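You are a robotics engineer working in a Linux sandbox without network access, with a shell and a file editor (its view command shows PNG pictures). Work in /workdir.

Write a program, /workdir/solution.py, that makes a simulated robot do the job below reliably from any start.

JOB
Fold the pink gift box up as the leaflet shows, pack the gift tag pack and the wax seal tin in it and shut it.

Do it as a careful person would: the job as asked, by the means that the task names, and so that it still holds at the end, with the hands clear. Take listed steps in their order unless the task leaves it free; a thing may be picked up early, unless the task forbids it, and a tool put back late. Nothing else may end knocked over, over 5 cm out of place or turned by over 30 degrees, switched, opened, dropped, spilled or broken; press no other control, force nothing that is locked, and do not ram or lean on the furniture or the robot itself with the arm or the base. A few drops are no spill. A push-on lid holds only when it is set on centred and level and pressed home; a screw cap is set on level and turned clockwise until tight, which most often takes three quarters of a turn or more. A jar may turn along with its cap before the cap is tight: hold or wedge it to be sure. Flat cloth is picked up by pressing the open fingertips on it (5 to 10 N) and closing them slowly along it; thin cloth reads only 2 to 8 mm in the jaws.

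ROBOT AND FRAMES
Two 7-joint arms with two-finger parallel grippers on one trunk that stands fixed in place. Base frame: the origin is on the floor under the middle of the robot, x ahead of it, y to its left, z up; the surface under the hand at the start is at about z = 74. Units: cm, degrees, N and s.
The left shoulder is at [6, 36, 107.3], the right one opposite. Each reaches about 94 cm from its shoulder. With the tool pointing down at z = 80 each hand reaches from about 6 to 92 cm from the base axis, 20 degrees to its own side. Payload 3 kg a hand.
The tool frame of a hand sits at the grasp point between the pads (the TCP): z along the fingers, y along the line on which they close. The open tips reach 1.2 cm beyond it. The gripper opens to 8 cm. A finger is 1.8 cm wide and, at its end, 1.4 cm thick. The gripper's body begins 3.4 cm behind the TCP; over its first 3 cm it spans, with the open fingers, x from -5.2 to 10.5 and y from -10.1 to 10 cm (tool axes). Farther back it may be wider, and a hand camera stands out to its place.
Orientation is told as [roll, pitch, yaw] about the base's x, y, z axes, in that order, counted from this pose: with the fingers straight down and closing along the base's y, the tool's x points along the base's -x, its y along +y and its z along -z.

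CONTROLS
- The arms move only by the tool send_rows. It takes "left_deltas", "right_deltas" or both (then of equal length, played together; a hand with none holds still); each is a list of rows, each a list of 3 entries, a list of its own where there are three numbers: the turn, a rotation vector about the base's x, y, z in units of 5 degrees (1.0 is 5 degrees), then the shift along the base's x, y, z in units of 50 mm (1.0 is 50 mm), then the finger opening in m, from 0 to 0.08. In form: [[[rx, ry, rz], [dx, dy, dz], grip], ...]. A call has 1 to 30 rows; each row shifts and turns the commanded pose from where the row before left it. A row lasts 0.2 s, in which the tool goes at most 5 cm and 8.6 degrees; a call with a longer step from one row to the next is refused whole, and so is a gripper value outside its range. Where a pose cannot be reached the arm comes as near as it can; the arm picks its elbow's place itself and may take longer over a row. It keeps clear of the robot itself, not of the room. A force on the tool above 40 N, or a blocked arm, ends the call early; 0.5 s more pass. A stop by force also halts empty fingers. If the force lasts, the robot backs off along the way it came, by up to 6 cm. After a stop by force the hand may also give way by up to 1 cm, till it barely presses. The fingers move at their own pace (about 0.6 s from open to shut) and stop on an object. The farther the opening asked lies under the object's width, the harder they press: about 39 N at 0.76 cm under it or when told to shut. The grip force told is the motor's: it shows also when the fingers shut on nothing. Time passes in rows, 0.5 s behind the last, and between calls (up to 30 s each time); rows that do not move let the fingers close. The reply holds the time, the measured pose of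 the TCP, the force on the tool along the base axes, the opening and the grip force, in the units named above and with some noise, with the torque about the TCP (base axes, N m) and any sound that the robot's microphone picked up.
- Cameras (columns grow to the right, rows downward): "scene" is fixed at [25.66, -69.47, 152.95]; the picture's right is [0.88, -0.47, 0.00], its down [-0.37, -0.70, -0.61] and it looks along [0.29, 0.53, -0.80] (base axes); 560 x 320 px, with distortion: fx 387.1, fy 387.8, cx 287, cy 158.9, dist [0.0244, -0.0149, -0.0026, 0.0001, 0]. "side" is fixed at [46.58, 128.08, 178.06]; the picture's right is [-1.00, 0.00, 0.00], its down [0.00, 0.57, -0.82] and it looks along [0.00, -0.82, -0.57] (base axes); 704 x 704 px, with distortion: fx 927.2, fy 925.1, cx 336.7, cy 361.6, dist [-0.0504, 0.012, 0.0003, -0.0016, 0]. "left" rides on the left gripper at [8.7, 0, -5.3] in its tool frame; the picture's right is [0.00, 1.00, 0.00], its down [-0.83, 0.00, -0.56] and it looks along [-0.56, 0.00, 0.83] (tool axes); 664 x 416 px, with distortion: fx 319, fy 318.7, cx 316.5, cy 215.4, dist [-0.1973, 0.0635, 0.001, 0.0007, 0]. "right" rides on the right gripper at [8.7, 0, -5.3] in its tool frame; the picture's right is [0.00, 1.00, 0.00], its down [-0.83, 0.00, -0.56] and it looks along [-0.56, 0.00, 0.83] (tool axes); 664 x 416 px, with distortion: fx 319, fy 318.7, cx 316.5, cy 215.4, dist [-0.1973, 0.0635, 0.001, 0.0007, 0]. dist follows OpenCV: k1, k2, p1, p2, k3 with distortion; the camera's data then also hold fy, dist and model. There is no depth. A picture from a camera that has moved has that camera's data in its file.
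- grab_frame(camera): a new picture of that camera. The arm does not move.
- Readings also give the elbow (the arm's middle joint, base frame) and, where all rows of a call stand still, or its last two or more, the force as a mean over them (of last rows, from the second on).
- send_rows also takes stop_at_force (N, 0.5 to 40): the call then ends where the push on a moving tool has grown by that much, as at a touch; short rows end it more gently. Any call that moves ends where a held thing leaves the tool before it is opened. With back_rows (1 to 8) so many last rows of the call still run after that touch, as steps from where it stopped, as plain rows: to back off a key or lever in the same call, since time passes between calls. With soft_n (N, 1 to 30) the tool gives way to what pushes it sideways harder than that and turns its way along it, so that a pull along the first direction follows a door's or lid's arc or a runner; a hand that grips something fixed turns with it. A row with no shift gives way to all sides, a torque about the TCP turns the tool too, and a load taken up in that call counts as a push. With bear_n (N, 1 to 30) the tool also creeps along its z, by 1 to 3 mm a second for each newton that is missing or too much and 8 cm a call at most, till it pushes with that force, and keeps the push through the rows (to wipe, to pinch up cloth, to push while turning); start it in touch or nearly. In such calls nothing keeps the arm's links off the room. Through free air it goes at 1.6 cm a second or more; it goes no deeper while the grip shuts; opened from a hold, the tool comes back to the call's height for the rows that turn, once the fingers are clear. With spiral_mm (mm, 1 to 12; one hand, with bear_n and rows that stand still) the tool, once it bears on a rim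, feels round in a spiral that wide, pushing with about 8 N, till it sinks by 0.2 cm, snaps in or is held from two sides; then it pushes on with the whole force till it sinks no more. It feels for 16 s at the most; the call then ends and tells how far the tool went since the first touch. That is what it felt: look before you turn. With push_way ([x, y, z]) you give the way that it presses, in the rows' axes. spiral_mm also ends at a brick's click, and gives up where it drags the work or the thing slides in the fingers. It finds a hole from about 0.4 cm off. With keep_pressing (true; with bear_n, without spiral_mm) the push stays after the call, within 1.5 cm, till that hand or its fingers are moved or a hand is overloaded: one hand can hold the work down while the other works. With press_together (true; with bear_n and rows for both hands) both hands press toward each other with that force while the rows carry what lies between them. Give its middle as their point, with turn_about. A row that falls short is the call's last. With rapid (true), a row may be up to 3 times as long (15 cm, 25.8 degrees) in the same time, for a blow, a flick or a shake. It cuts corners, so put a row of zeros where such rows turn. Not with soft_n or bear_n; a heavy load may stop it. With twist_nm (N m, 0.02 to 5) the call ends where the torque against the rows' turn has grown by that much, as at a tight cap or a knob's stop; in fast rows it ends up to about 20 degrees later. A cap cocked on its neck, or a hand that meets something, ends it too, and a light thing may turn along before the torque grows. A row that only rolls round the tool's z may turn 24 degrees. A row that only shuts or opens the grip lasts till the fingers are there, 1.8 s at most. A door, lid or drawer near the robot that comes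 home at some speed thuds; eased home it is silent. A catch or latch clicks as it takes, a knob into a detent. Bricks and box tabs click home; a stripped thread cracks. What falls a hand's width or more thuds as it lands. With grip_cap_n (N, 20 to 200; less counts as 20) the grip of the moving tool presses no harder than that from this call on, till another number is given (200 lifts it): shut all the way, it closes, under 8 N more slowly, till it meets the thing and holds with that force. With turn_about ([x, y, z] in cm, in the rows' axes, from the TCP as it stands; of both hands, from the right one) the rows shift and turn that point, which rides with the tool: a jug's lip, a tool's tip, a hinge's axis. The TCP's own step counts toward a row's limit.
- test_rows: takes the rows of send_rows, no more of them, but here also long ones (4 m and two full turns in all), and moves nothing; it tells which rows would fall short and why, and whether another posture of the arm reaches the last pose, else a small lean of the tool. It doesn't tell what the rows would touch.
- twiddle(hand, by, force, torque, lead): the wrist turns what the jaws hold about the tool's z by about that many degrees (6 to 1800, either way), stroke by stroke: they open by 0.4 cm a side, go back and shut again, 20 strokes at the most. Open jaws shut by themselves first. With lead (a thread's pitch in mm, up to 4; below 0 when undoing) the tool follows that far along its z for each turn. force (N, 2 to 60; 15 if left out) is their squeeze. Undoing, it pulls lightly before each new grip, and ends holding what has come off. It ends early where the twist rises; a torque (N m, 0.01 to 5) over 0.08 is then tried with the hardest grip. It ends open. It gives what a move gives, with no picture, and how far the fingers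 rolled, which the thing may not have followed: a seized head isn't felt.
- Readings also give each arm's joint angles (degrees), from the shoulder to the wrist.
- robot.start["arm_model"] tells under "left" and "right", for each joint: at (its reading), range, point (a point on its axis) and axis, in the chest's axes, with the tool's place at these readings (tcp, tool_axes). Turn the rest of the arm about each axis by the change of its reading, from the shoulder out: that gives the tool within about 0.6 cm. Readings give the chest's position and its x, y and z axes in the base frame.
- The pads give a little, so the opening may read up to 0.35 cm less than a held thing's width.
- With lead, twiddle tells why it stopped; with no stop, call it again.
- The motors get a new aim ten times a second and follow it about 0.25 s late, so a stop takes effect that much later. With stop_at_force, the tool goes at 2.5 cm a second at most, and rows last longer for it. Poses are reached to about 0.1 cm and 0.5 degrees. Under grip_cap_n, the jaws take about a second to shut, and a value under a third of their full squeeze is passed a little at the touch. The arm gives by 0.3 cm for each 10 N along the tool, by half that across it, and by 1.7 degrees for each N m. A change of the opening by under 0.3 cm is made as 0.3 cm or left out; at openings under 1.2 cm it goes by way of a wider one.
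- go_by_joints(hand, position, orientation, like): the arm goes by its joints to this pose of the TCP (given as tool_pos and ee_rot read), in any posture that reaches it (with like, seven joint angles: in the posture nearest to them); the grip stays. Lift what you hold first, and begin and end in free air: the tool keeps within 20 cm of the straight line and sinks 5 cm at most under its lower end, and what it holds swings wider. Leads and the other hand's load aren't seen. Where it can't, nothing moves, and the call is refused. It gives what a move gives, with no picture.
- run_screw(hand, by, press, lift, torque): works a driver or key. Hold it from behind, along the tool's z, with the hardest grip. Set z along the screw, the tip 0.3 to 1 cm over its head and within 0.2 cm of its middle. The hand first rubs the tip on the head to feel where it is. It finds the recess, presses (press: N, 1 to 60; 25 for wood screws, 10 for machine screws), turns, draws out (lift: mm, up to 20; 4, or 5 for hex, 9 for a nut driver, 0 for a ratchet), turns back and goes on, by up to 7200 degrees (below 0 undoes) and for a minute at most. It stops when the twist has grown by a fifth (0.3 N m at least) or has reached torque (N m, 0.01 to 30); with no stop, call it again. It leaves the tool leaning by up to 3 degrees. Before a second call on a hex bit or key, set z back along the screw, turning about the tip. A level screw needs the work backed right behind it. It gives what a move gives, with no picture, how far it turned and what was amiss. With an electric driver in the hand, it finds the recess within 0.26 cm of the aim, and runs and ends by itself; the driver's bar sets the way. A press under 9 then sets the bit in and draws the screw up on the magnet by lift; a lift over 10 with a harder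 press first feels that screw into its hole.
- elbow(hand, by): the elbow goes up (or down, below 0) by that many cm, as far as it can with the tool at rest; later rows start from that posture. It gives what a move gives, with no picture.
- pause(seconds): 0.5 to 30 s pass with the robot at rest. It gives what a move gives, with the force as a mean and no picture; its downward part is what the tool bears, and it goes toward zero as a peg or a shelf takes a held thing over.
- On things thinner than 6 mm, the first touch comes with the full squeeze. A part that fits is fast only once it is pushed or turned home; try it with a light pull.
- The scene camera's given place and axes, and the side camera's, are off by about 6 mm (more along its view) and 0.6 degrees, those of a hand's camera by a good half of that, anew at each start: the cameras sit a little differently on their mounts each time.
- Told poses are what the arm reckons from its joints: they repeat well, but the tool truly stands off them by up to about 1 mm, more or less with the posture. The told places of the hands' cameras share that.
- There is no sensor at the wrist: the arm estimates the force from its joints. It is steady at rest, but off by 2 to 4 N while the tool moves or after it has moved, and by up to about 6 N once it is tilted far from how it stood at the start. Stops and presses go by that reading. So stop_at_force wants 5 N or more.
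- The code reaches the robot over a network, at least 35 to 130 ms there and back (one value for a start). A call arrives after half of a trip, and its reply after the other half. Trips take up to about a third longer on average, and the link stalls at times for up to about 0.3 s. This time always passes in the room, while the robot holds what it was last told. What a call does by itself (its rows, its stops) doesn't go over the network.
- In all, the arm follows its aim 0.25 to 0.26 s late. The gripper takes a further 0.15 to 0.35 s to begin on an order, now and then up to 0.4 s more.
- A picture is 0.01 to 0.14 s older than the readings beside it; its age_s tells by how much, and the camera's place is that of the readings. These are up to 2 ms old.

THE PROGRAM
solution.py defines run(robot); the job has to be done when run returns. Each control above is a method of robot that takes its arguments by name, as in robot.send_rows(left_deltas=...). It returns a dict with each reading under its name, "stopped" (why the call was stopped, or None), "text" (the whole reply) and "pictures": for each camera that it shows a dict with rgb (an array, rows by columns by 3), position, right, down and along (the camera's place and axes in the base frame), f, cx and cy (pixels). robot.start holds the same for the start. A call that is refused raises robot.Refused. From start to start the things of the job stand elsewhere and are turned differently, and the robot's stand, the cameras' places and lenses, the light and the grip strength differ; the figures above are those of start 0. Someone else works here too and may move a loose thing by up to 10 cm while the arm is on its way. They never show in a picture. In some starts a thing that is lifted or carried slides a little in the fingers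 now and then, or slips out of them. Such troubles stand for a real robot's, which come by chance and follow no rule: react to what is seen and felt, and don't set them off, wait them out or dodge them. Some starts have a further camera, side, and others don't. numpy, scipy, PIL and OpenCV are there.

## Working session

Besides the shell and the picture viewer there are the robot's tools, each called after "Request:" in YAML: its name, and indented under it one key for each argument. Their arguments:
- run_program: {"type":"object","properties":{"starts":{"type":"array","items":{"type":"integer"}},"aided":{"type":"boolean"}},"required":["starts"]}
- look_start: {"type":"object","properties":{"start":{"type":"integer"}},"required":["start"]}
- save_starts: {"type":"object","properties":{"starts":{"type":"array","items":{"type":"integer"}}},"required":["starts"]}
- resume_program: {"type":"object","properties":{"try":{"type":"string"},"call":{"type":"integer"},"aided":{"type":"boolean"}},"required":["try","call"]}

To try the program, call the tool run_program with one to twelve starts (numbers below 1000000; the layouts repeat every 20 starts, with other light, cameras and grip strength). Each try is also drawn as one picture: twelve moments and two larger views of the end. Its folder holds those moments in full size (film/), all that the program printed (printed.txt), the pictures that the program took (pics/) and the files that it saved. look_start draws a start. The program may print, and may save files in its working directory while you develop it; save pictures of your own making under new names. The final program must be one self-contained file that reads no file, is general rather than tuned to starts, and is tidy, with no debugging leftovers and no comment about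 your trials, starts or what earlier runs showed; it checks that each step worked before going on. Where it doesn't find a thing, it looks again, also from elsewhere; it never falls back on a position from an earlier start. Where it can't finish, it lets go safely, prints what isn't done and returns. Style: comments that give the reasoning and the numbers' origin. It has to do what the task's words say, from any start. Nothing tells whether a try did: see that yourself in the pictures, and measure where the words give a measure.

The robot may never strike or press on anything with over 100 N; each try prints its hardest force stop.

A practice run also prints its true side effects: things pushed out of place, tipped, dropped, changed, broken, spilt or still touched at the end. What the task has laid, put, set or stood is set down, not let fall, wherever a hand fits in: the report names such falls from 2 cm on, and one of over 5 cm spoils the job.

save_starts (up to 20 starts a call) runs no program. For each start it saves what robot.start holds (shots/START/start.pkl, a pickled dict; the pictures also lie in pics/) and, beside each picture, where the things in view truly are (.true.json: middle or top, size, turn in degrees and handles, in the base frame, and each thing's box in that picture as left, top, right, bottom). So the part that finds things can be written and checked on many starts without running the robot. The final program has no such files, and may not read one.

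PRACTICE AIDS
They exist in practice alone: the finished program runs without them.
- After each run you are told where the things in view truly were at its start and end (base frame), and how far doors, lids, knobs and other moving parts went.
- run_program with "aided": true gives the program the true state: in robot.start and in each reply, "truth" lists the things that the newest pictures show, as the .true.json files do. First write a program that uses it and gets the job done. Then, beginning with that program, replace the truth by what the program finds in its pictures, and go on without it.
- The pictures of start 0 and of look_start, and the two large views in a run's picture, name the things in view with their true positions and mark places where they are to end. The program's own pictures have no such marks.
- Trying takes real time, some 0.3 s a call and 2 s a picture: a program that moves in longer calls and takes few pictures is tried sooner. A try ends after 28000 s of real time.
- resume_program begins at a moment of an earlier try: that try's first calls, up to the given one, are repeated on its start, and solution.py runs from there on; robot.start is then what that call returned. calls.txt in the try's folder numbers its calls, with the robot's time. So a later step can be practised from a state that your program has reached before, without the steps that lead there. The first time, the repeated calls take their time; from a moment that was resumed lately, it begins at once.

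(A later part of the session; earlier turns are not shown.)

```bash
cd /workdir && cat src/a_rig.py src/b_model.py src/c_vision.py
```

```text
"""Folds the pink gift box from its flat blank, packs the tag pack and the wax seal tin, and shuts it.

Units are cm, degrees and N. The box's own frame has its origin under the middle of the box floor, u across the box,
v towards its front wall and h up from the table. The blank is brought to lie with its front towards the robot's
left, so the left hand works the front and the right hand the back. One hand always holds the card while the other
folds it. Card springs back by about two fifths of a bend, so each crease is bent well past its final angle.
After each step a hand camera looks at the box, and a jointed model is fitted to its outline. That gives both the
box's place for the next step and the angles that tell whether the last one worked.
"""
import re
from collections import namedtuple
from contextlib import suppress

import cv2
import numpy as np
from scipy import ndimage, optimize
from scipy.spatial.transform import Rotation


def vec(*values):
    return np.array(values, float)


def sin(degrees):
    return np.sin(np.radians(degrees))


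def cos(degrees):
    return np.cos(np.radians(degrees))


def turn(axis, degrees):
    return Rotation.from_euler(axis, degrees, degrees=True).as_matrix()


def spin(axis, degrees):
    return Rotation.from_rotvec(degrees * np.asarray(axis, float), degrees=True).as_matrix()


def wrap(degrees, period=360):
    return (degrees + period / 2) % period - period / 2


# ----------------------------------------------------------------------------------------------------- the robot

HANDS = FRONT, BACK = "left", "right"
SHOULDERS = {FRONT: vec(6, 36), BACK: vec(6, -36)}
TABLE = 74.0
UP = vec(0, 0, 1)
DOWN = np.diag([-1.0, 1.0, -1.0])    # tool axes with the fingers down, closing along y (or v)
TO_FRONT = turn("z", -90) @ DOWN     # closing along u, the hand's camera towards the box's front
TO_BACK = turn("z", 90) @ DOWN       # closing along u, the camera towards its back
TIP, FINGER, HALF_PAD = 1.25, 1.35, 0.9   # a fingertip's reach beyond the TCP, its thickness and half its width

Pose = namedtuple("Pose", "pos rot grip", defaults=(None, None, None))   # None: as it is


class Hitch(Exception):
    """A move was stopped or did not feel right. The step is looked at and tried again."""


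class GiveUp(Exception):
    """A step could not be done."""


class Rig:
    """Turns absolute poses into the robot's relative rows, and so keeps track of what each hand was last told."""

    def __init__(self, robot):
        self.robot, self.reply, self.clicks = robot, robot.start, 0
        self.told = {hand: self.measured(hand) for hand in HANDS}

    def measured(self, hand):
        rot = Rotation.from_euler("xyz", self.reply[hand + "_ee_rot"], degrees=True).as_matrix() @ DOWN
        return Pose(vec(*self.reply[hand + "_tool_pos"]), rot, np.clip(self.reply[hand + "_opening"], 0, 8))

    def force(self, hand):
        return vec(*self.reply[hand + "_contact_force"])

    def resync(self, hand):
        self.told[hand] = self.measured(hand)._replace(grip=self.told[hand].grip)

    def play(self, paths, step=4.8, carrying=False, **options):
        """Runs each hand through its poses, the hands in step. Returns False if a touch ended it, as was asked."""
        rows, poses = {hand: [] for hand in paths}, {hand: [] for hand in paths}
        for k in range(max(map(len, paths.values()))):
            legs = {}
            for hand, path in paths.items():
                old = self.told[hand]
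                new = Pose(*(o if n is None else n for o, n in zip(old, path[min(k, len(path) - 1)])))
                legs[hand] = old, Rotation.from_matrix(new.rot @ old.rot.T).as_rotvec(degrees=True), new.pos - old.pos
                self.told[hand] = new
            # A row may turn 8.6 degrees and shift 5 cm; its units are 5 degrees, 5 cm and metres.
            needs = [max(np.linalg.norm(r) / 8.4, np.linalg.norm(d) / step, 1) for _, r, d in legs.values()]
            n = int(np.ceil(max(needs)))
            for hand, (old, r, d) in legs.items():
                grip = float(self.told[hand].grip)
                rows[hand] += [[(r / n / 5).tolist(), (d / n / 5).tolist(), grip / 100]] * n
                poses[hand] += [Pose(old.pos + d * i / n, spin(r, i / n) @ old.rot, grip) for i in range(1, n + 1)]
        for first in range(0, max(map(len, rows.values())), 30):
            deltas = {hand + "_deltas": rows[hand][first:first + 30] for hand in paths}
            self.reply = self.robot.send_rows(**deltas, **options)
            self.clicks += self.reply["text"].count("click")
            why = self.reply["stopped"]
            if not why:
                continue
            for hand in paths:
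                self.resync(hand)
            if "left the tool" in why and not carrying:
                # The jaws' hold on springy card comes and goes, which the robot takes for a lost thing.
                row = re.search(r"row (\d+)", why)
                rest = first + (int(row.group(1)) - 1 if row else 0)
                return self.play({hand: poses[hand][rest:] for hand in paths}, **options)
            if "stop_at_force" in options and "limit" not in why:
                return False
            raise Hitch(why.split(";")[0])
        return True

    def move(self, hand, *path, **options):
        return self.play({hand: path}, **options)

    def shift(self, hand, by, **options):
        return self.move(hand, Pose(self.told[hand].pos + by), **options)

    def grip(self, hand, opening, **options):
        self.move(hand, Pose(grip=opening), **options)

    def travel(self, paths, within=0.2):
        """A move that ends in free air. Pressing leaves the robot's own aim about 1 cm under the hand, and a stop
        leaves it unknown; in free air the hand is at its aim, so here the difference shows and is taken out."""
        self.play(paths)
        aims = {hand: [self.told[hand]] for hand in paths
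                if np.linalg.norm(self.measured(hand).pos - self.told[hand].pos) > within}
        for hand in aims:
            self.resync(hand)
        if aims:
            self.play(aims)

    def leave(self, paths):
        """A move away from the card. The force limit can trip as a press ends, and the move then starts anew."""
        for _ in range(2):
            with suppress(Hitch):
                return self.travel(paths)
        self.travel(paths)

    def rise(self, heights):
        """Takes hands straight up until the fingertips are at least so high over the table."""
        self.leave({hand: [Pose(np.maximum(self.told[hand].pos, (-np.inf, -np.inf, TABLE + TIP + height)))]
                    for hand, height in heights.items()})

    def elbows_out(self, hands, like):
        """The arms choose their elbows' places and over time draw them in, where the forearms are in each other's
        way. An elbow that is swung out shows in the second joint; `like` is such a posture for the pose at hand."""
        for hand in hands:
            if self.reply[hand + "_joint angles"][1] < like[1] - 12:
                pose = self.told[hand]
                angles = Rotation.from_matrix(pose.rot @ DOWN).as_euler("xyz", degrees=True)
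                try:
                    self.reply = self.robot.go_by_joints(hand=hand, position=pose.pos.tolist(),
                                                         orientation=angles.tolist(), like=like)
                except self.robot.Refused:
                    continue
                self.resync(hand)

    def wait(self, seconds):
        self.reply = self.robot.pause(seconds=seconds)
        self.clicks += self.reply["text"].count("click")

    def picture(self, camera):
        return self.robot.grab_frame(camera=camera)["pictures"][camera]


class Frame:
    """A frame on the table. A mirrored one has v reversed, for the same work with the hands' parts swapped."""

    def __init__(self, x=0.0, y=0.0, yaw=0.0, mirrored=False):
        self.x, self.y, self.yaw, self.origin = x, y, yaw, vec(x, y, TABLE)
        self.flip = np.diag([1.0, -1.0 if mirrored else 1.0, 1.0])
        self.axes = turn("z", yaw) @ self.flip
        self.front, self.back = (BACK, FRONT) if mirrored else (FRONT, BACK)

    def world(self, point):
        return self.origin + np.asarray(point, float) @ self.axes.T

    def local(self, point):
        return (point - self.origin) @ self.axes

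    def pose(self, point, rot, grip=None, at=(0, 0, TIP)):
        """The pose that puts the tool's point `at` (between the fingertips if not given) on a point of this frame."""
        return Pose(self.world(vec(*point) - rot @ at), self.axes @ rot @ self.flip, grip)


# ----------------------------------------------------------------------------------------------------- the blank

# Measured on the flat blank. Creases are taken as hinges in the middle of the card.
CARD = 0.3
HALF_U, HALF_V, EAR_V = 8.15, 7.65, 7.33       # the creases round the floor, and those of the ears
WALL, WALL_TOP, BACK_WALL, LID = 4.35, 0.6, 4.3, 14.3
WING_U, WING, FLAP_V, FLAP = 7.75, 3.55, -26.25, 3.6
RIM = 4.62                                     # the finished front wall's height
SIDE_REST = 87                                 # where a side stays once it is folded
FLAP_LIFTED, FLAP_REST = 17, 69                # where the flap stays after bends of 35 and of 125 degrees

Panel = namedtuple("Panel", "parent hinge out outline")


def across(u0, v0, u1, v1):
    return [(-u0, v0), (u0, v0), (u1, v1), (-u1, v1)]


def blank_panels():
    """Each panel with its parent, a point of its crease, the way it points while flat and its (convex) outline."""
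    panels = {
        "floor": Panel(None, (0, 0), (0, 1), across(HALF_U, -HALF_V, HALF_U, HALF_V)),
        "front wall": Panel("floor", (0, HALF_V), (0, 1), across(8.35, HALF_V, 8.35, 12.0)),
        "wall top": Panel("front wall", (0, 12.0), (0, 1), across(7.95, 12.0, 7.95, 12.6)),
        "inner wall": Panel("wall top", (0, 12.6), (0, 1), across(7.95, 12.6, 7.65, 16.7)),
        "back wall": Panel("floor", (0, -HALF_V), (0, -1), across(8.3, -HALF_V, 8.3, -11.95)),
        "lid": Panel("back wall", (0, -11.95), (0, -1), across(WING_U, -11.95, WING_U, FLAP_V)),
        "flap": Panel("lid", (0, FLAP_V), (0, -1), across(7.25, FLAP_V, 6.1, FLAP_V - FLAP)),
    }
    for s in (1, -1):
        for name, parent, hinge, out, outline in (
                ("side", "floor", (HALF_U, 0), (1, 0),
                 [(HALF_U, -EAR_V), (12.5, -EAR_V), (12.5, EAR_V), (HALF_U, EAR_V)]),
                ("front ear", ("side", s), (0, EAR_V), (0, 1),
                 [(8.5, EAR_V), (12.35, EAR_V), (12.35, 10.8), (11.4, 12.8), (8.5, 12.8)]),
                ("back ear", ("side", s), (0, -EAR_V), (0, -1),
                 [(8.5, -EAR_V), (12.35, -EAR_V), (12.35, -10.4), (11.4, -12.45), (8.5, -12.45)]),
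                ("tab", "inner wall", (0, 16.7), (0, 1), [(2.65, 16.7), (6.35, 16.7), (6.2, 17.05), (2.8, 17.05)]),
                ("wing", "lid", (WING_U, 0), (1, 0),
                 [(WING_U, -12.7), (8.8, -13.1), (10.0, -14.4), (11.3, -16.6), (11.3, -24.4), (WING_U, -25.7)])):
            panels[name, s] = Panel(parent, vec(*hinge) * (s, 1), vec(*out) * (s, 1), np.multiply(outline, (s, 1)))
    return panels


PANELS = blank_panels()


def slabs(angles):
    """The panels' corners in the box's frame, each as [underside, top side], with the creases at these angles."""
    placed, corners = {None: (np.eye(3), np.zeros(3))}, []
    for name, panel in PANELS.items():
        rot, shift = placed[panel.parent]
        if angles[name]:
            hinge, own = vec(*panel.hinge, CARD / 2), spin((panel.out[1], -panel.out[0], 0), angles[name])
            rot, shift = rot @ own, shift + rot @ (hinge - own @ hinge)
        placed[name] = rot, shift
        corners.append(np.array([[(u, v, h) for u, v in panel.outline] for h in (0, CARD)]) @ rot.T + shift)
    return corners


# Points along each panel's edges, 4 mm apart, as weights of its corners.
EDGE_WEIGHTS = [np.vstack([np.linspace(np.eye(len(outline))[k - 1], np.eye(len(outline))[k], endpoint=False,
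                                       num=int(np.linalg.norm(vec(*outline[k]) - outline[k - 1]) / 0.4) + 1)
                           for k in range(len(outline))]) for *_, outline in PANELS.values()]


def edge_points(corners, faces):
    return np.vstack([weights @ slab[face] for weights, slab, face in zip(EDGE_WEIGHTS, corners, faces)])


# -------------------------------------------------------------------------------------------------------- seeing

# A finger of the open gripper as two blocks, pad and shank (tool frame, with 3 mm to spare).
FINGER_BLOCKS = [np.array([(x, side * y, z) for z, half, ys in levels for x in (-half, half) for y in ys])
                 for side in (1, -1) for levels in (((1.6, 1.2, (3.6, 5.8)), (-1.2, 1.4, (3.6, 6.6))),
                                                    ((-1.2, 1.4, (3.9, 6.8)), (-3.6, 2.0, (5.0, 10.0))))]
# The part of the table that the arms work on, as the cells of a map.
CELL = 0.15
GRID = np.stack(np.meshgrid(np.arange(20, 72, CELL), np.arange(-62, 54, CELL), indexing="ij"), axis=-1)

Fit = namedtuple("Fit", "box angles agreement")    # agreement: the share of the model's outline that lies on the card's
Match = namedtuple("Match", "place score")


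class View:
    """A hand camera's picture, freed of the lens's distortion and sorted by colour.

    Red and blue are taken as logarithms of their ratios to green, less those of the table's wood. That makes them
    independent of the light and of the camera's cast: the card then reads about (0.15, 0.32), white (-0.2, 0.25)
    and the pack's teal (-0.7, 0.25). The card's cut edges are grey, so only its faces count as pink.
    """
    BORDER = vec(70, 45)    # straightening widens the picture by so many pixels a side

    def __init__(self, picture, tool, mount):
        self.place, self.mount = vec(*picture["position"]), mount
        self.axes = np.array([picture[way] for way in ("right", "down", "along")])
        self.focus, centre = vec(picture["f"], picture.get("fy", picture["f"])), vec(picture["cx"], picture["cy"])
        self.centre = centre + self.BORDER
        lens, straight = (np.vstack([np.c_[np.diag(self.focus), c], (0, 0, 1)]) for c in (centre, self.centre))
        size = tuple(int(n) for n in picture["rgb"].shape[1::-1] + 2 * self.BORDER)
        maps = cv2.initUndistortRectifyMap(lens, vec(*picture.get("dist", [0] * 5)), None, straight, size, cv2.CV_32FC1)
        # The blur and the offset keep the grain of dark parts from reading as colour.
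        rgb = cv2.remap(cv2.GaussianBlur(picture["rgb"].astype(np.float32), (0, 0), 0.7), *maps, cv2.INTER_LINEAR) + 4
        self.seen = cv2.remap(np.ones(picture["rgb"].shape[:2], np.uint8), *maps, cv2.INTER_NEAREST) > 0
        self.seen &= ~self.cover([tool.pos + block @ tool.rot.T for block in FINGER_BLOCKS])
        self.seen = ndimage.binary_erosion(self.seen, iterations=2)

        red, blue = np.log(rgb[..., 0] / rgb[..., 1]), np.log(rgb[..., 2] / rgb[..., 1])
        wood = self.seen & (blue < np.percentile(blue[self.seen], 30))    # nothing large is yellower
        red, blue = red - np.median(red[wood]), blue - np.median(blue[wood])
        light = rgb[..., 1] / np.median(rgb[..., 1][wood])
        self.pink = self.seen & (red + blue > 0.25) & (red > -0.04) & (light > 0.12)
        self.teal = self.seen & (red < -0.42) & (light > 0.35)
        # A sheen takes the wood half way to white.
        self.white = np.clip((blue - 0.08) / 0.1, 0, 1) * (self.seen & (light > 0.65) & ~self.pink & ~self.teal)
        self.not_wood = self.seen & (np.hypot(red, blue) > 0.2)
        self.card = closed(self.pink, 5)    # with its slits and the cut edges within its outline
        self.votes = np.where(self.card, 1, -1) * self.seen
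        self.outside = cv2.GaussianBlur(distance_from(self.card), (0, 0), 1)

    def pixels(self, points):
        """`mount` is how far the camera truly sits off its told place: a shift (cm) and a small turn (radians)."""
        p = (points - self.place) @ self.axes.T - self.mount[:3]
        p = p + np.cross(self.mount[3:], p)
        return p[..., :2] / np.maximum(p[..., 2:], 1) * self.focus + self.centre

    def at(self, picture, points):
        return ndimage.map_coordinates(picture, np.moveaxis(self.pixels(points)[..., ::-1], -1, 0), float, order=1)

    def laid_flat(self, mask, height=0.0):
        """A mask as it lies on the table's map, for things whose top is at this height."""
        return self.at(mask, np.dstack([GRID, np.full(GRID.shape[:2], TABLE + height)]))

    def cover(self, shapes):
        """The pixels that these convex shapes cover."""
        mask = np.zeros(self.seen.shape, np.uint8)
        pixels = np.int32(16 * self.pixels(np.vstack(shapes)))
        for shape in np.split(pixels, np.cumsum([len(shape) for shape in shapes])[:-1]):
            cv2.fillConvexPoly(mask, cv2.convexHull(shape), 1, cv2.LINE_8, 4)
        return mask > 0

    def faces(self, corners):
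        """For each slab 0 if the camera sees its underside, else 1."""
        return [int((self.place - slab[0, 0]) @ (slab[1, 0] - slab[0, 0]) > CARD ** 2 / 2) for slab in corners]

    def box_cover(self, corners):
        return self.cover([slab[face] for slab, face in zip(corners, self.faces(corners))])


def closed(mask, radius):
    disc = cv2.getStructuringElement(cv2.MORPH_ELLIPSE, (2 * radius + 1,) * 2)
    return cv2.morphologyEx(mask.astype(np.uint8), cv2.MORPH_CLOSE, disc) > 0


def distance_from(mask):
    """In pixels from the mask's edge; below zero inside it."""
    return np.where(mask, 0.5 - ndimage.distance_transform_edt(mask), ndimage.distance_transform_edt(~mask) - 0.5)


def overlap(views, box, corners):
    """The pink pixels that the model covers, less the others."""
    corners = [box.world(slab) for slab in corners]
    return sum(view.votes[view.box_cover(corners)].sum() for view in views)


def slide_to_fit(views, box, angles, reach):
    """Moves the model, by first steps of `reach` cm, to where it overlaps the pink best."""
    corners, start = slabs(angles), vec(box.x, box.y, box.yaw)
    steps = dict(initial_simplex=[start, *(start + reach * np.diag((1, 1, 3)))], xatol=0.2, fatol=np.inf)
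    best = optimize.minimize(lambda pose: -overlap(views, Frame(*pose), corners), start,
                             method="Nelder-Mead", options=steps)
    return Frame(*best.x[:2], wrap(best.x[2]))


def rough_fit(views, box, angles, loose):
    """The best overlap near this state, with the `loose` creases tried at all angles. Where the outline cannot
    tell, as for an ear that no longer sticks out, a toll of a pixel a degree leaves the angle as it is."""
    box, given = slide_to_fit(views, box, angles, 3), angles
    for name in [*loose] * min(len(loose), 2):
        angles = max(({**angles, name: angle} for angle in (given[name], *range(-25, 106, 5))),
                     key=lambda bent: overlap(views, box, slabs(bent)) - abs(bent[name] - given[name]))
    return slide_to_fit(views, box, angles, 0.7), angles


def fine_fit(views, box, angles, loose=(), mounts=()):
    """Lays the model's outline on the card's to within a pixel, and fits these cameras' mounts along with it."""
    names = list(PANELS)[1:]
    start = np.r_[box.x, box.y, box.yaw, [angles[name] for name in names], np.zeros(6 * len(mounts))]
    # How far each may plausibly be off. A panel that lies flat stays flat; the mounts' figures are the robot's own.
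    spread = np.r_[3, 3, 10, [10 if name in loose else 2.5 if angles[name] > 12 else 0.1 for name in names],
                   np.tile([0.4] * 3 + [0.005] * 3, len(mounts))]

    def model(change):
        values = start + spread * change
        for mount, fitted in zip(mounts, values[3 + len(names):].reshape(-1, 6)):
            mount[:] = fitted
        box, bent = Frame(*values[:2], wrap(values[2])), {**angles, **dict(zip(names, values[3:]))}
        return box, bent, [box.world(slab) for slab in slabs(bent)]

    def outline(view, corners):
        faces, inner = view.faces(corners), ndimage.binary_erosion(closed(view.box_cover(corners), 7), iterations=2)
        shows = ndimage.binary_erosion(view.seen, iterations=4) & ~inner
        return view, faces, view.at(shows, edge_points(corners, faces)) > 0.5

    def gaps(change, outlines):
        corners = model(change)[2]
        return np.hstack([view.at(view.outside, edge_points(corners, faces)[used]) for view, faces, used in outlines])

    def misfit(change, outlines, stray):
        """Neighbouring points share their errors, so each counts for a third; gaps over `stray` pixels count less."""
        gap = gaps(change, outlines)
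        return np.r_[np.sign(gap) * stray * np.sqrt(np.log1p((gap / stray) ** 2)) / 3, change]

    change = np.zeros(len(start))
    for stray in (8, 3, 1.2):
        outlines = [outline(view, model(change)[2]) for view in views]
        change = optimize.least_squares(misfit, change, args=(outlines, stray), xtol=1e-3, ftol=1e-3, max_nfev=25).x
    agrees = np.abs(gaps(change, outlines)) < 2.5
    return Fit(*model(change)[:2], agrees.sum() / max(len(agrees), 60))


def fit_box(views, box, angles, expected):
    """Fits the model after a step that should have left some creases at the `expected` angles. It may have done
    so fully, by half or not at all; the fit starts from each, and a later one has to agree clearly better."""
    best = None
    for share in (1, 0.5, 0) if expected else (1,):
        bent = {**angles, **{name: angles[name] + share * (angle - angles[name]) for name, angle in expected.items()}}
        fit = fine_fit(views, *rough_fit(views, box, bent, expected), expected)
        if best is None or fit.agreement > best.agreement + 0.02:
            best = fit
    return best


def seek_box(views, angles):
    """Seeks the box in every direction about each view's largest pink patch. None if there is no such patch."""
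    tries = []
    for view in views:
        patches = ndimage.label(view.laid_flat(view.card) > 0.5)[0]
        sizes = np.bincount(patches.ravel(), minlength=2)[1:] * CELL ** 2
        if sizes.max() > 80:
            middle = GRID[patches == 1 + sizes.argmax()].mean(axis=0)
            tries += [slide_to_fit(views, Frame(*middle, yaw), angles, 5) for yaw in range(0, 360, 45)]
    return max(tries, key=lambda box: overlap(views, box, slabs(angles)), default=None)


def top_pattern(item, yaw):
    """Weights for the colours on and round an item's top; a perfect match sums to 1. The tin has a white label in
    a red rim, which reads as pink. The pack is white with a teal band 2.8 cm wide across its middle."""
    def share(zone):
        return zone / zone.sum()

    x, y = np.meshgrid(*[np.arange(-40, 41) * CELL] * 2, indexing="ij")
    if item.length == item.width:
        inside = item.width / 2 - np.hypot(x, y)
        return {"white": 0.7 * (share(inside > 0.5) - share(abs(inside + 0.2) < 0.3)),
                "pink": 0.3 * share(abs(inside - 0.2) < 0.15), "teal": -2 * share(inside > 0)}
    along, across = abs(x * cos(yaw) + y * sin(yaw)), abs(y * cos(yaw) - x * sin(yaw))
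    inside = np.minimum(item.length / 2 - along, item.width / 2 - across)
    return {"white": 0.5 * (share((inside > 0) & (along > 1.4)) - share(abs(inside + 0.4) < 0.3)),
            "teal": 0.5 * share((inside > 0) & (along < 1.4))}


def find_item(item, views):
    """Where an item's top matches the pictures best."""
    best = Match(None, 0.0)
    for view in views:
        maps = {colour: np.float32(view.laid_flat(getattr(view, colour), ITEM_HEIGHT + CARD / 2))
                for colour in top_pattern(item, 0)}
        for yaw in range(0, 180, 4) if item.length > item.width else [0]:
            score = sum(cv2.filter2D(maps[colour], -1, weights) for colour, weights in top_pattern(item, yaw).items())
            if score.max() > best.score:
                best = Match(Frame(*GRID.reshape(-1, 2)[score.argmax()], yaw), score.max())
    return best


class Room:
    """The free part of the table: whatever is neither wood nor the box is in the way."""
    EDGE = 34     # nearer than this lies the table's own edge, which the card may overhang ...
    PLINTH = 17   # ... up to the robot's plinth

    def __init__(self, views, box, angles):
        corners = [box.world(slab) for slab in slabs(angles)]
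        others = [view.not_wood & ~ndimage.binary_dilation(view.box_cover(corners), iterations=7) for view in views]
        taken = np.any([view.laid_flat(mask, 1) > 0.5 for view, mask in zip(views, others)], axis=0)
        self.taken = ndimage.binary_opening(taken, iterations=3) & (GRID[..., 0] > self.EDGE)
        self.clear = distance_from(self.taken) * CELL

    def clearance(self, points):
        cells = np.moveaxis((points - GRID[0, 0]) / CELL, -1, 0)
        clear = ndimage.map_coordinates(self.clear, cells, order=0, mode="nearest")
        return np.minimum(clear, points[..., 0] - self.PLINTH)

    def free_spot(self, near, radius):
        free = GRID[(self.clear > radius) & (GRID[..., 0] > self.EDGE + 4)]
        return min(free[::7], key=lambda spot: np.linalg.norm(spot - near), default=near)

    def slide(self, box, angles, goal):
        """Frames along which the box gets to the goal: the cheapest way over a lattice of places and turns, with a
        toll for coming within 2.5 cm of anything. The blank is 47 cm long and may have to swing between things."""
        xs, ys = goal.x + np.arange(-6, 19, 1.5), goal.y + np.arange(-42, 10, 1.5)
        yaws = goal.yaw + np.arange(-270, 271, 5)
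        lattice = np.stack(np.meshgrid(xs, ys, yaws, indexing="ij"), axis=-1)
        rim = edge_points(slabs(angles), [1] * len(PANELS))[::3]
        room = np.stack([self.clearance(lattice[:, :, 0, None, :2] + (rim @ turn("z", yaw).T)[:, :2]).min(axis=-1)
                         for yaw in yaws], axis=-1)
        toll, steps = 3 * np.clip(2.5 - room, 0, None) ** 2, np.indices((3, 3, 3)) - 1
        lengths = np.linalg.norm(steps, axis=0)
        cost = np.where(np.abs(lattice - (goal.x, goal.y, goal.yaw)).max(axis=-1) < 0.1, 0, 1e9)
        while True:
            cheaper = np.minimum(cost, toll + ndimage.grey_erosion(cost, structure=-lengths, mode="nearest"))
            if np.array_equal(cheaper, cost):
                break
            cost = cheaper
        # The box's turn can be undone either way round.
        starts = [(np.abs(xs - box.x).argmin(), np.abs(ys - box.y).argmin(), k)
                  for k in np.flatnonzero(np.abs(wrap(yaws - box.yaw)) <= 2.5)]
        way_there = [min(starts, key=cost.__getitem__)]
        while cost[way_there[-1]] > 0:
            around = np.clip(steps.reshape(3, -1).T + way_there[-1], 0, np.subtract(cost.shape, 1))
            way_there.append(min(map(tuple, around), key=cost.__getitem__))
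        return [Frame(*lattice[node]) for node in way_there[1:-1]] + [goal]
```

```bash
cd /workdir && cat src/d_fold.py
```

```text
# ------------------------------------------------------------------------------------------------------- folding

def lean(degrees, rot=DOWN):
    """Leans a hand's wrist towards the box's back (or, below zero, towards its front)."""
    return turn("x", degrees) @ rot


def way(angle):
    """The direction from the box's back over its top to its front, in which the back wall and the lid swing."""
    return vec(0, -cos(angle), sin(angle))


def press(rig, box, hand, point, rot, opening, force, at=(0, 0, TIP)):
    """Presses fingertips on a point of the card and keeps the push while the other hand works. A hard touch can
    trip the force limit, so the last millimetres are slow, and a trip only starts the press anew."""
    way_down = [box.pose(vec(*point) + over * UP, rot, opening, at) for over in (1.8, 0.9, 0.45, 0.2, 0.05, -0.1)]
    for last in (False, False, True):
        try:
            rig.move(hand, *way_down)
            rig.move(hand, *[Pose()] * 5, bear_n=force, keep_pressing=True, push_way=[0, 0, -1])
            break
        except Hitch:
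            if last:
                raise
    rig.resync(hand)
    tip = box.local(rig.told[hand].pos + rig.told[hand].rot @ at)
    if abs(tip[2] - point[2]) > 0.6:
        raise Hitch("the holding hand did not meet the card where it should be")


def hold_flat(rig, box, hand, u, v, opening, yaw=0):
    """Pins a flat panel. 27 N gives about 13 N of friction; the lean keeps the two wrists apart."""
    rot = turn("z", yaw) @ (lean(-7, TO_FRONT) if hand == box.front else lean(7, TO_BACK))
    rig.travel({hand: [box.pose((u, v, 6.5), rot, opening)]})
    press(rig, box, hand, (u, v, CARD), rot, opening, 27)


class Flap:
    """A flap that lies flat, and the poses of the shut fingers that fold it. They work with the outer face of a
    fingertip, the only flat side it has; places are given for the lower edge of that face."""

    def __init__(self, box, hinge, out, length, rot):
        self.box, self.hinge, self.out, self.length, self.rot = box, vec(*hinge, 0), vec(*out, 0), length, rot
        self.corner = vec(0, 0, TIP) - FINGER * np.round(self.out @ rot)

    def at(self, out, height, tilt=0):
        rot = spin(np.cross(UP, self.out), tilt) @ self.rot
        return self.box.pose(self.hinge + out * self.out + height * UP, rot, 0, self.corner)

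    def edge(self, angle, push, below=0.0, tilt=0):
        """Against the free edge of the flap at this angle, pushed in by `push`."""
        return self.at(self.length * cos(angle) + CARD / 2 * sin(angle) - push,
                       max(0, self.length * sin(angle) - below), tilt)

    def face(self, angle, radius, tilt=0):
        """Against the underside of the flap at this angle."""
        return self.at(radius * cos(angle) + CARD / 2 * sin(angle),
                       radius * sin(angle) + CARD / 2 * (1 - cos(angle)), tilt)


def feel_edge(rig, hand, flap):
    """Finds the flap's edge by touch and moves `flap` there. False if the finger went under it instead."""
    on, beyond = flap.length - 1.8, flap.length + 0.7
    # The card's top gives the height: the fingertip has to pass the table by a hair to meet a 3 mm edge.
    # The pad gives by 0.04 mm a newton.
    rig.move(hand, *[flap.at(on, height) for height in (2, 1, 0.6, 0.4, 0.25, 0.1, -0.05)])
    low = rig.measured(hand).pos[2] + 0.004 * rig.force(hand)[2] - TABLE - TIP - 0.195
    start = flap.at(beyond, low)
    rig.move(hand, flap.at(on, 1.2), flap.at(beyond + 0.3, 1.2), flap.at(beyond + 0.3, low + 0.3),
             flap.at(beyond, low + 0.15), start)
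    miss = start.pos[2] - rig.measured(hand).pos[2]
    if abs(miss) > 0.04:
        rig.shift(hand, miss * UP)
    out = flap.box.axes @ flap.out
    # The force estimate jumps as the arm starts, so only a stop that a second try cannot pass is the edge.
    for attempt in range(5):
        gone = (start.pos - rig.measured(hand).pos) @ out
        if rig.shift(hand, (gone - 1.7) * out, stop_at_force=7, step=0.1):
            return False
        if attempt and (start.pos - rig.measured(hand).pos) @ out - gone < 0.15:
            break
    off = (rig.told[hand].pos - flap.edge(0, 0).pos) @ out + 0.08    # the stop comes 0.8 mm after the touch
    flap.hinge = flap.hinge + off * flap.out + low * UP
    return True


def raise_edge(rig, hand, flap, last):
    """No finger fits under flat card, so its edge is lifted by friction: pushed towards the crease, then along its
    arc. It then rests high enough for a fingertip. The arms give about 1 cm for 22 N, so the push is 13 N. First the
    finger draws back and settles, since feeling may leave it a millimetre high. False if it felt no edge."""
    push = 0.6
    if not feel_edge(rig, hand, flap):
        return False
    rig.move(hand, *[flap.at(flap.length - share * push, -0.03) for share in (*[-0.1] * 3, 0.2, 0.45, 0.7, 0.9, 0.9)],
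             *[flap.edge(a, push) for a in (1, 3, 6, *range(10, last + 1, 5))])
    return True


def fold_over(rig, hand, flap, angle, last, tilt=0, seconds=3):
    """Bends a flap that stands at `angle` over to `last`, lets the crease set and backs off along the same arc."""
    length = flap.length
    rig.travel({hand: [flap.at(length - 1.8 if angle < 10 else length + 0.85, 6.5)]})
    if angle < 10:
        raise_edge(rig, hand, flap, 35)
    push = 0.15 if angle < 10 else 0.45    # an edge that was only seen, not felt, is known to 3 mm

    def tilted(a):
        return tilt * np.clip((a - 35) / 55, 0, 1)

    rig.move(hand, *[flap.at(length + 0.85, height) for height in (2.5, 1, 0.4)],
             *[flap.edge(a, push, 0.75, tilted(a)) for a in range(13, 91, 11)],
             *[flap.face(a, length - 1.1, tilted(a)) for a in (*range(100, last - 3, 12), last)])
    rig.wait(seconds)
    rig.move(hand, *[flap.face(a, length - 0.95, tilted(a)) for a in (145, 120, 90) if a < last],
             flap.at(2.3, length - 1), flap.at(2.3, 6.5))


def fold_side(rig, box, s, angle):
    """Pressed towards 164 degrees, a side wall comes to rest about upright. Its ears prop it up on the flat panels
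    and give way only slowly, so it is held longer than the other flaps."""
    rig.travel({box.front: [box.pose((-2.2 * s, 4, 8), lean(-7, TO_FRONT), 7)],
                box.back: [box.pose((12 * s, -8, 8), TO_BACK, 0)]})
    hold_flat(rig, box, box.front, -2.2 * s, 4, 7)
    fold_over(rig, box.back, Flap(box, (HALF_U * s, -6.2), (s, 0), WALL, TO_BACK), angle, 164, seconds=6)


def pinch_side(rig, box, hand, s, v, rot, outwards=0):
    """Takes a standing side wall between the fingers. Returns the pose on it, as a function of the box's frame."""
    rot = turn("y", s * outwards) @ rot

    def on_wall(frame, height=2.2, grip=None):
        return frame.pose((s * (HALF_U + height * sin(outwards)), v, height), rot, grip)

    rig.travel({hand: [on_wall(box, 6.5, 3.5)]})
    rig.move(hand, on_wall(box), step=1.5)
    rig.grip(hand, 0, grip_cap_n=60)
    return on_wall


def release(rig, hand):
    rig.grip(hand, 3.5)
    rig.rise({hand: 6.5})


def fold_ear(rig, box, hand, s, end):
    """Swings the ear at the front (end 1) or back (end -1) of side s round until it almost lies on that side. One
    finger pushes it; then the jaws close on ear and side together, so the side takes no load. The hand starts far
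    out, so it leans in: that keeps it from its own shoulder, and the other finger over low things on the table."""
    rot = TO_FRONT if end > 0 else TO_BACK
    side_u, opening, radius, low = HALF_U + 0.1, 4.5, 3.6, 2.6

    def at(angle, height=low, gap=0.0):
        stand_off = CARD / 2 + gap + FINGER / 2 * abs(cos(angle)) + HALF_PAD * abs(sin(angle))
        u = side_u - radius * sin(angle) + stand_off * cos(angle)
        v = EAR_V + radius * cos(angle) + stand_off * sin(angle)
        leaning = turn("y", -s * np.clip((60 - angle) / 9, 0, 10)) @ rot
        return box.pose((s * u, end * v, height), leaning, opening, (0, -s * end * (opening + FINGER) / 2, TIP))

    rig.travel({hand: [at(-35, 6.5, 1.0)]})
    rig.move(hand, at(-35, low, 1.0), *[at(a) for a in range(-30, 151, 15)],
             box.pose((s * (side_u - 0.65), end * 5.0, low), rot))
    rig.grip(hand, 1.8)
    rig.wait(2)
    rig.grip(hand, opening)
    rig.move(hand, at(150), at(120), at(90), at(75), at(75, 6.5))


def leading(box, v, height, opening, tilt):
    """The front hand, placed by the outer edge of the fingertip that is nearer to the box's back."""
    return box.pose((1.2, v, height), lean(-tilt), opening, (0, -opening / 2 - FINGER, TIP))


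def trailing(box, v, height, opening, tilt):
    """The front hand, placed by the inner edge of its other fingertip."""
    return box.pose((1.2, v, height), lean(-tilt), opening, (0, opening / 2, TIP))


def front_lies_flat(rig, box):
    """Whether the front hand sees card where the strip's last centimetre lay. That needs no fitted camera."""
    view = View(rig.picture(FRONT), rig.measured(FRONT), np.zeros(6))
    return view.at(view.pink, box.world([(u, 15.7, CARD) for u in range(-5, 1)])).mean() > 0.5


def lift_front(rig, box, raised):
    """Swings the front wall, with wall top and inner wall as one strip, upright. It comes to rest half way."""
    rig.travel({FRONT: [box.pose((1.2, 19, 9), DOWN, 0)], BACK: [box.pose((0, -6, 8), lean(7, TO_BACK), 7)]})
    hold_flat(rig, box, BACK, 0, -4.7, 7)
    flap = Flap(box, (1.2, HALF_V), (0, 1), 9.05, DOWN)
    if not raised:
        rig.move(FRONT, flap.at(flap.length - 1.8, 6))
        if raise_edge(rig, FRONT, flap, 40) and front_lies_flat(rig, box):
            raise Hitch("the edge slipped off the finger")    # met head on, the strip would buckle at the wall top

    def polar(a, radius, tilt):
        """The fingertip reaches 1 cm under the strip's end."""
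        return leading(box, flap.hinge[1] + radius * cos(a) - sin(tilt), radius * sin(a) - cos(tilt), 0, tilt)

    rig.move(FRONT, leading(box, 17.5, 4, 0, 0), leading(box, 17.5, 1, 0, 0), leading(box, 17.3, 0.25, 0, 0),
             polar(8, 8.85, 0), polar(13, 8.75, 3), *[polar(a, 8.75, min(22, a / 2.5)) for a in range(20, 101, 10)])
    rig.wait(1)
    rig.move(FRONT, polar(75, 9.5, 12), polar(55, 11, 20))


def crease_inner_wall(rig, box, angles):
    """Holds the inner wall and bends it by 100 degrees while the front wall goes down again. Unbent, the strip
    would fold at whichever of its three creases gave first."""
    def held(wall, top, inner, grip=None, radius=2.1):
        tip = (vec(0, HALF_V, CARD / 2) + WALL * way(180 - wall) + WALL_TOP * way(180 - wall - top)
               + radius * way(180 - wall - top - inner))
        return box.pose(tip, lean(wall + top + inner - 90), grip)

    start, end = vec(*angles) + (3, 2, 3), vec(3, 14, 103)
    rig.travel({FRONT: [box.pose((0, 17, 13), DOWN, 4), held(*start, 4, 6.5)]})
    rig.move(FRONT, held(*start, 4, 4.5), held(*start))
    rig.grip(FRONT, 0, grip_cap_n=200)
    rig.move(FRONT, *[held(*between) for between in np.linspace(start, end, 13)[1:]])
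    rig.wait(2.5)
    rig.move(FRONT, held(20, 8, 65))
    rig.grip(FRONT, 4.2)
    rig.move(FRONT, held(20, 8, 65, radius=7))


def roll_front(rig, box, sprung):
    """Pushes the front wall up, rolls the inner wall over the ears and presses its tabs into the floor's slots."""
    rig.travel({FRONT: [leading(box, 17, 9, 4.2, 0)], BACK: [box.pose((-4.75, -6, 8), lean(7, TO_BACK), 1.3)]})
    hold_flat(rig, box, BACK, -4.75, -5.2, 1.3, yaw=-8)    # in the corner and turned away: 1 cm between the grippers
    if sprung:
        # After a roll that did not lock, the inner wall is bent far enough to pass under the leading finger.
        rig.move(FRONT, trailing(box, 12, 7, 6.5, 25), trailing(box, 12, 2.2, 6.5, 25))
        upright = (10, 2.6, 6.5, 25), (7.9, 3.5, 6.5, 25), (8, 3.5, 4.2, 22)
        rig.move(FRONT, *[trailing(box, *p) for p in upright], step=1.2)
    else:
        over = (13, 4), (11.5, 4.7), (10, 5.5), (8.2, 6.1), (6.4, 6.2), (4.8, 5.8), (3.7, 5.1)
        rig.move(FRONT, leading(box, 16, 4, 4.2, 0), *[leading(box, *p, 4.2, 12) for p in over], step=1.2)
    # One finger has led the inner wall over the top. The other now backs the front wall while the jaws close.
    for p in ((8.6, 3.4, 3.9, 12), (8.4, 2.7, 3.7, 12), (8.1, 2.0, 3.1, 10), (8.0, 1.85, 2.6, 9), (7.9, 1.7, 2.1, 8),
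              (7.9, 1.8, 1.5, 6)):
        rig.move(FRONT, trailing(box, *p), trailing(box, *p))
    seat_tabs(rig, box)
    rig.grip(FRONT, 3)


def seat_tabs(rig, box):
    """Presses on the wall top with the palm, while the jaws keep the tabs over their slots. That takes an opening
    within 0.7 mm of the three layers' thickness: any wider and the tabs land on the floor, any narrower and the
    pads stick on the front wall. Tilted by 17 degrees, the palm arrives before the fingertips meet the floor."""
    def at(v, height):
        return box.pose((0.2, v, height), turn("y", 17) @ DOWN)

    rig.move(FRONT, at(EAR_V, 1.2), step=0.15)    # slowly, since the pads drag on the springy walls
    opening, rig.clicks = 0.95, 0
    for _ in range(6):
        # A firm pinch draws the hand onto the wall's true middle; a little beyond it, the inner pad does the work.
        rig.grip(FRONT, 0.5)
        rig.wait(0.5)
        middle = box.local(rig.measured(FRONT).pos)[1] + 0.12
        rig.grip(FRONT, 1.6)
        rig.travel({FRONT: [at(middle, 1.2)]}, within=0.03)
        rig.grip(FRONT, opening)
        rig.wait(0.5)
        if rig.reply[FRONT + "_grasp_force"] > 8:
            opening += 0.05
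            continue
        rig.travel({FRONT: [at(middle, 1.2)]}, within=0.03)
        # The two tabs click home at 25 to 30 N, most of which goes into bending the wall top.
        with suppress(Hitch):
            for height in 0.5, *np.arange(0.15, -1, -0.12):
                if rig.clicks < 2 and rig.force(FRONT)[2] < 32:
                    rig.move(FRONT, at(middle, height))
        rig.wait(1)
        if rig.clicks > 1:
            return
        rig.travel({FRONT: [at(middle, 1.2)]})
        opening -= 0.03


def on_lid(wall, lid, radius, behind=0.0):
    """A point of the lid, `radius` from its crease, with the back wall and the lid at these angles."""
    return (vec(0, -HALF_V, CARD / 2) + BACK_WALL * way(wall) + radius * way(wall + lid)
            + behind * way(wall + lid - 90))


def hold_rim(rig, box):
    """Pins the box by the top of its front wall, leaning well out of the way of the lid's flap."""
    rot, at = lean(-40, TO_FRONT), (0.3, 0, TIP)
    rig.travel({FRONT: [box.pose((0, 7.8, 8), rot, 0, at)]})
    press(rig, box, FRONT, (0, 7.8, RIM), rot, 0, 18, at)


def hold_lid(rig, box, wall, lid):
    """Pins the lid on the table. Where it stands a little, the fingertips meet it at the spot that they are to hold,
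    since the box slides more easily than they do."""
    rot, edge, radius = lean(-7, TO_FRONT), (-HALF_PAD, 0, TIP), 5
    spot = on_lid(wall, lid, radius, -CARD / 2)
    rig.travel({FRONT: [box.pose(spot + 7 * UP, rot, 3, edge)]})
    rig.move(FRONT, box.pose(vec(*spot[:2], max(spot[2], 2.1)), rot, 3, edge), step=2)
    press(rig, box, FRONT, on_lid(0, 0, radius - HALF_PAD, -CARD / 2), rot, 3, 27)


def lid_flap(rig, box):
    """Brings the back hand to the lid's flap. It works off the middle, where the two wrists are farther apart."""
    rig.travel({BACK: [box.pose((4.7, -33, 6.5), TO_BACK, 0), box.pose((4.7, -33, 6.5), DOWN)]})
    return Flap(box, (4.7, FLAP_V), (0, -1), FLAP, DOWN)


def lift_back(rig, box, wall, lid, bend):
    """Lifts back wall, lid and flap off the table as one strip, until it stays high enough to be taken hold of."""
    def under(wall, lid, bend, tilt=40, reach=1.5):
        end = on_lid(wall, lid, LID) + FLAP * way(wall + lid + bend) + CARD / 2 * way(wall + lid + bend - 90)
        return box.pose(end + (4.7, 0, 0) - reach * way(90 - tilt), lean(tilt), 0, (0, FINGER, TIP))

    flap = lid_flap(rig, box)
    if wall + lid + bend < 10:
        hold_lid(rig, box, wall, lid)    # held farther off, the strip would buckle under the push on its edge
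        rig.move(BACK, flap.at(FLAP - 1.8, 6))
        raise_edge(rig, BACK, flap, 35)
        rig.move(BACK, flap.at(FLAP + 0.85, 2.5))
    rig.move(BACK, *[flap.at(FLAP + 0.85, height) for height in (2.5, 1, 0.4)])
    rig.rise({FRONT: 6.5})
    hold_flat(rig, box, FRONT, 0, -3, 3)
    # The finger leans more and more, to get under the flap's end as the table leaves it room.
    arc = ((0, 0, 14, 0, 0.6), (0, 0, 24, 10, 1), (2, 1, 30, 20, 1.3), (8, 4, 30, 30), (15, 8, 30, 35), (30, 14, 28),
           (55, 21, 22))
    rig.move(BACK, *[under(*p) for p in arc], step=2)
    rig.wait(2)
    rig.move(BACK, under(25, 6, 15), box.pose((4.7, -36, 10), lean(30)))


def swing_lid(rig, box, start, far, rest):
    """Takes the lid by its flap and bends the creases of back wall, lid and flap from the angles `start` to `far`.
    It lets go at `rest`, about where they spring back to."""
    def held(wall, lid, bend, grip=None, radius=1.7):
        return box.pose(on_lid(wall, lid, LID) + radius * way(wall + lid + bend), lean(90 - wall - lid - bend), grip)

    rig.travel({BACK: [box.pose((0, -33, 22), DOWN, 4), held(*start, 4, 7.5)]})
    hold_rim(rig, box)
    rig.move(BACK, held(*start))
    rig.grip(BACK, 0, grip_cap_n=200)
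    rig.move(BACK, *[held(*between) for between in np.linspace(start, far, 13)[1:]])
    rig.wait(2.5)
    rig.move(BACK, *[held(*between) for between in np.linspace(far, rest, 6)[1:]])
    rig.grip(BACK, 4)
    rig.move(BACK, held(*rest, radius=7.5), box.pose((0, -33, 22), DOWN))


def behind_lid(box, wall, lid, radius, tilt=38):
    """The back hand, with its shut fingertips against the lid's outside."""
    return box.pose(on_lid(wall, lid, radius, CARD / 2), lean(tilt, TO_BACK), 0, (-HALF_PAD, 0, TIP))


def push_back_up(rig, box):
    """Pushes the lid from behind until the back wall stands against the sides. The fingertip slides outwards as it
    goes: its drag brings the wall up before the lid's own crease gives. The hand comes in as low as its camera
    allows, so that the palm passes under the flap's edge; head on, that edge would jam."""
    rig.travel({BACK: [box.pose((0, -32, 16), lean(20, TO_BACK), 0), box.pose((0, -29, 4), lean(38, TO_BACK))]})
    hold_rim(rig, box)
    arc = ((15, 2, 9.3), (28, 4, 9.3), (40, 6, 9.3), (50, 8, 9.4), (60, 10, 9.5), (70, 12, 9.6), (80, 15, 9.8),
           (90, 20, 10), (90, 30, 10.2))
    rig.move(BACK, *[behind_lid(box, *p) for p in arc], step=1.2)


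def shut_lid(rig, box):
    """The back hand pushes the lid up and over; the front hand tucks the flap in behind the front wall."""
    def tucker(v, height, tilt=20):
        return box.pose((0, v, height), lean(-tilt, TO_FRONT), 0, (-HALF_PAD, 0, TIP))

    push_back_up(rig, box)
    try:
        rig.move(BACK, *[behind_lid(box, 90, *p) for p in ((40, 10.4), (50, 10.5), (58, 10.6), (64, 10.7))], step=1.2)
        rig.leave({FRONT: [box.pose((0, 8.8, 5.6), lean(-40, TO_FRONT)), tucker(10, 5.8, 30)]})
        rig.move(BACK, behind_lid(box, 90, 69, 10.7, 35))
        rig.move(FRONT, tucker(8.6, 5.6), tucker(7.5, 5.4), tucker(6.2, 5.3), step=0.5)
        # At 78 degrees the flap's end is 0.7 cm under the rim, and the front hand can leave.
        rig.move(BACK, behind_lid(box, 90, 78, 10.7, 32), step=0.5)
        if rig.force(BACK)[2] > 14:
            raise Hitch("the lid is caught on the rim")
    finally:
        # Straight up, the front hand would catch the flap and bend it back.
        rig.leave({FRONT: [tucker(9, 5.6), tucker(13, 6), tucker(16, 10)]})


def press_lid(rig, box):
    """Presses the lid flush, where friction holds it. It can come up a little as the box settles, hence twice."""
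    for _ in range(2):
        rig.move(BACK, *[behind_lid(box, 90, lid, 10.7, 10) for lid in (82, 86, 89)], step=0.5)
        rig.wait(2)
    rig.rise({BACK: 12})
```

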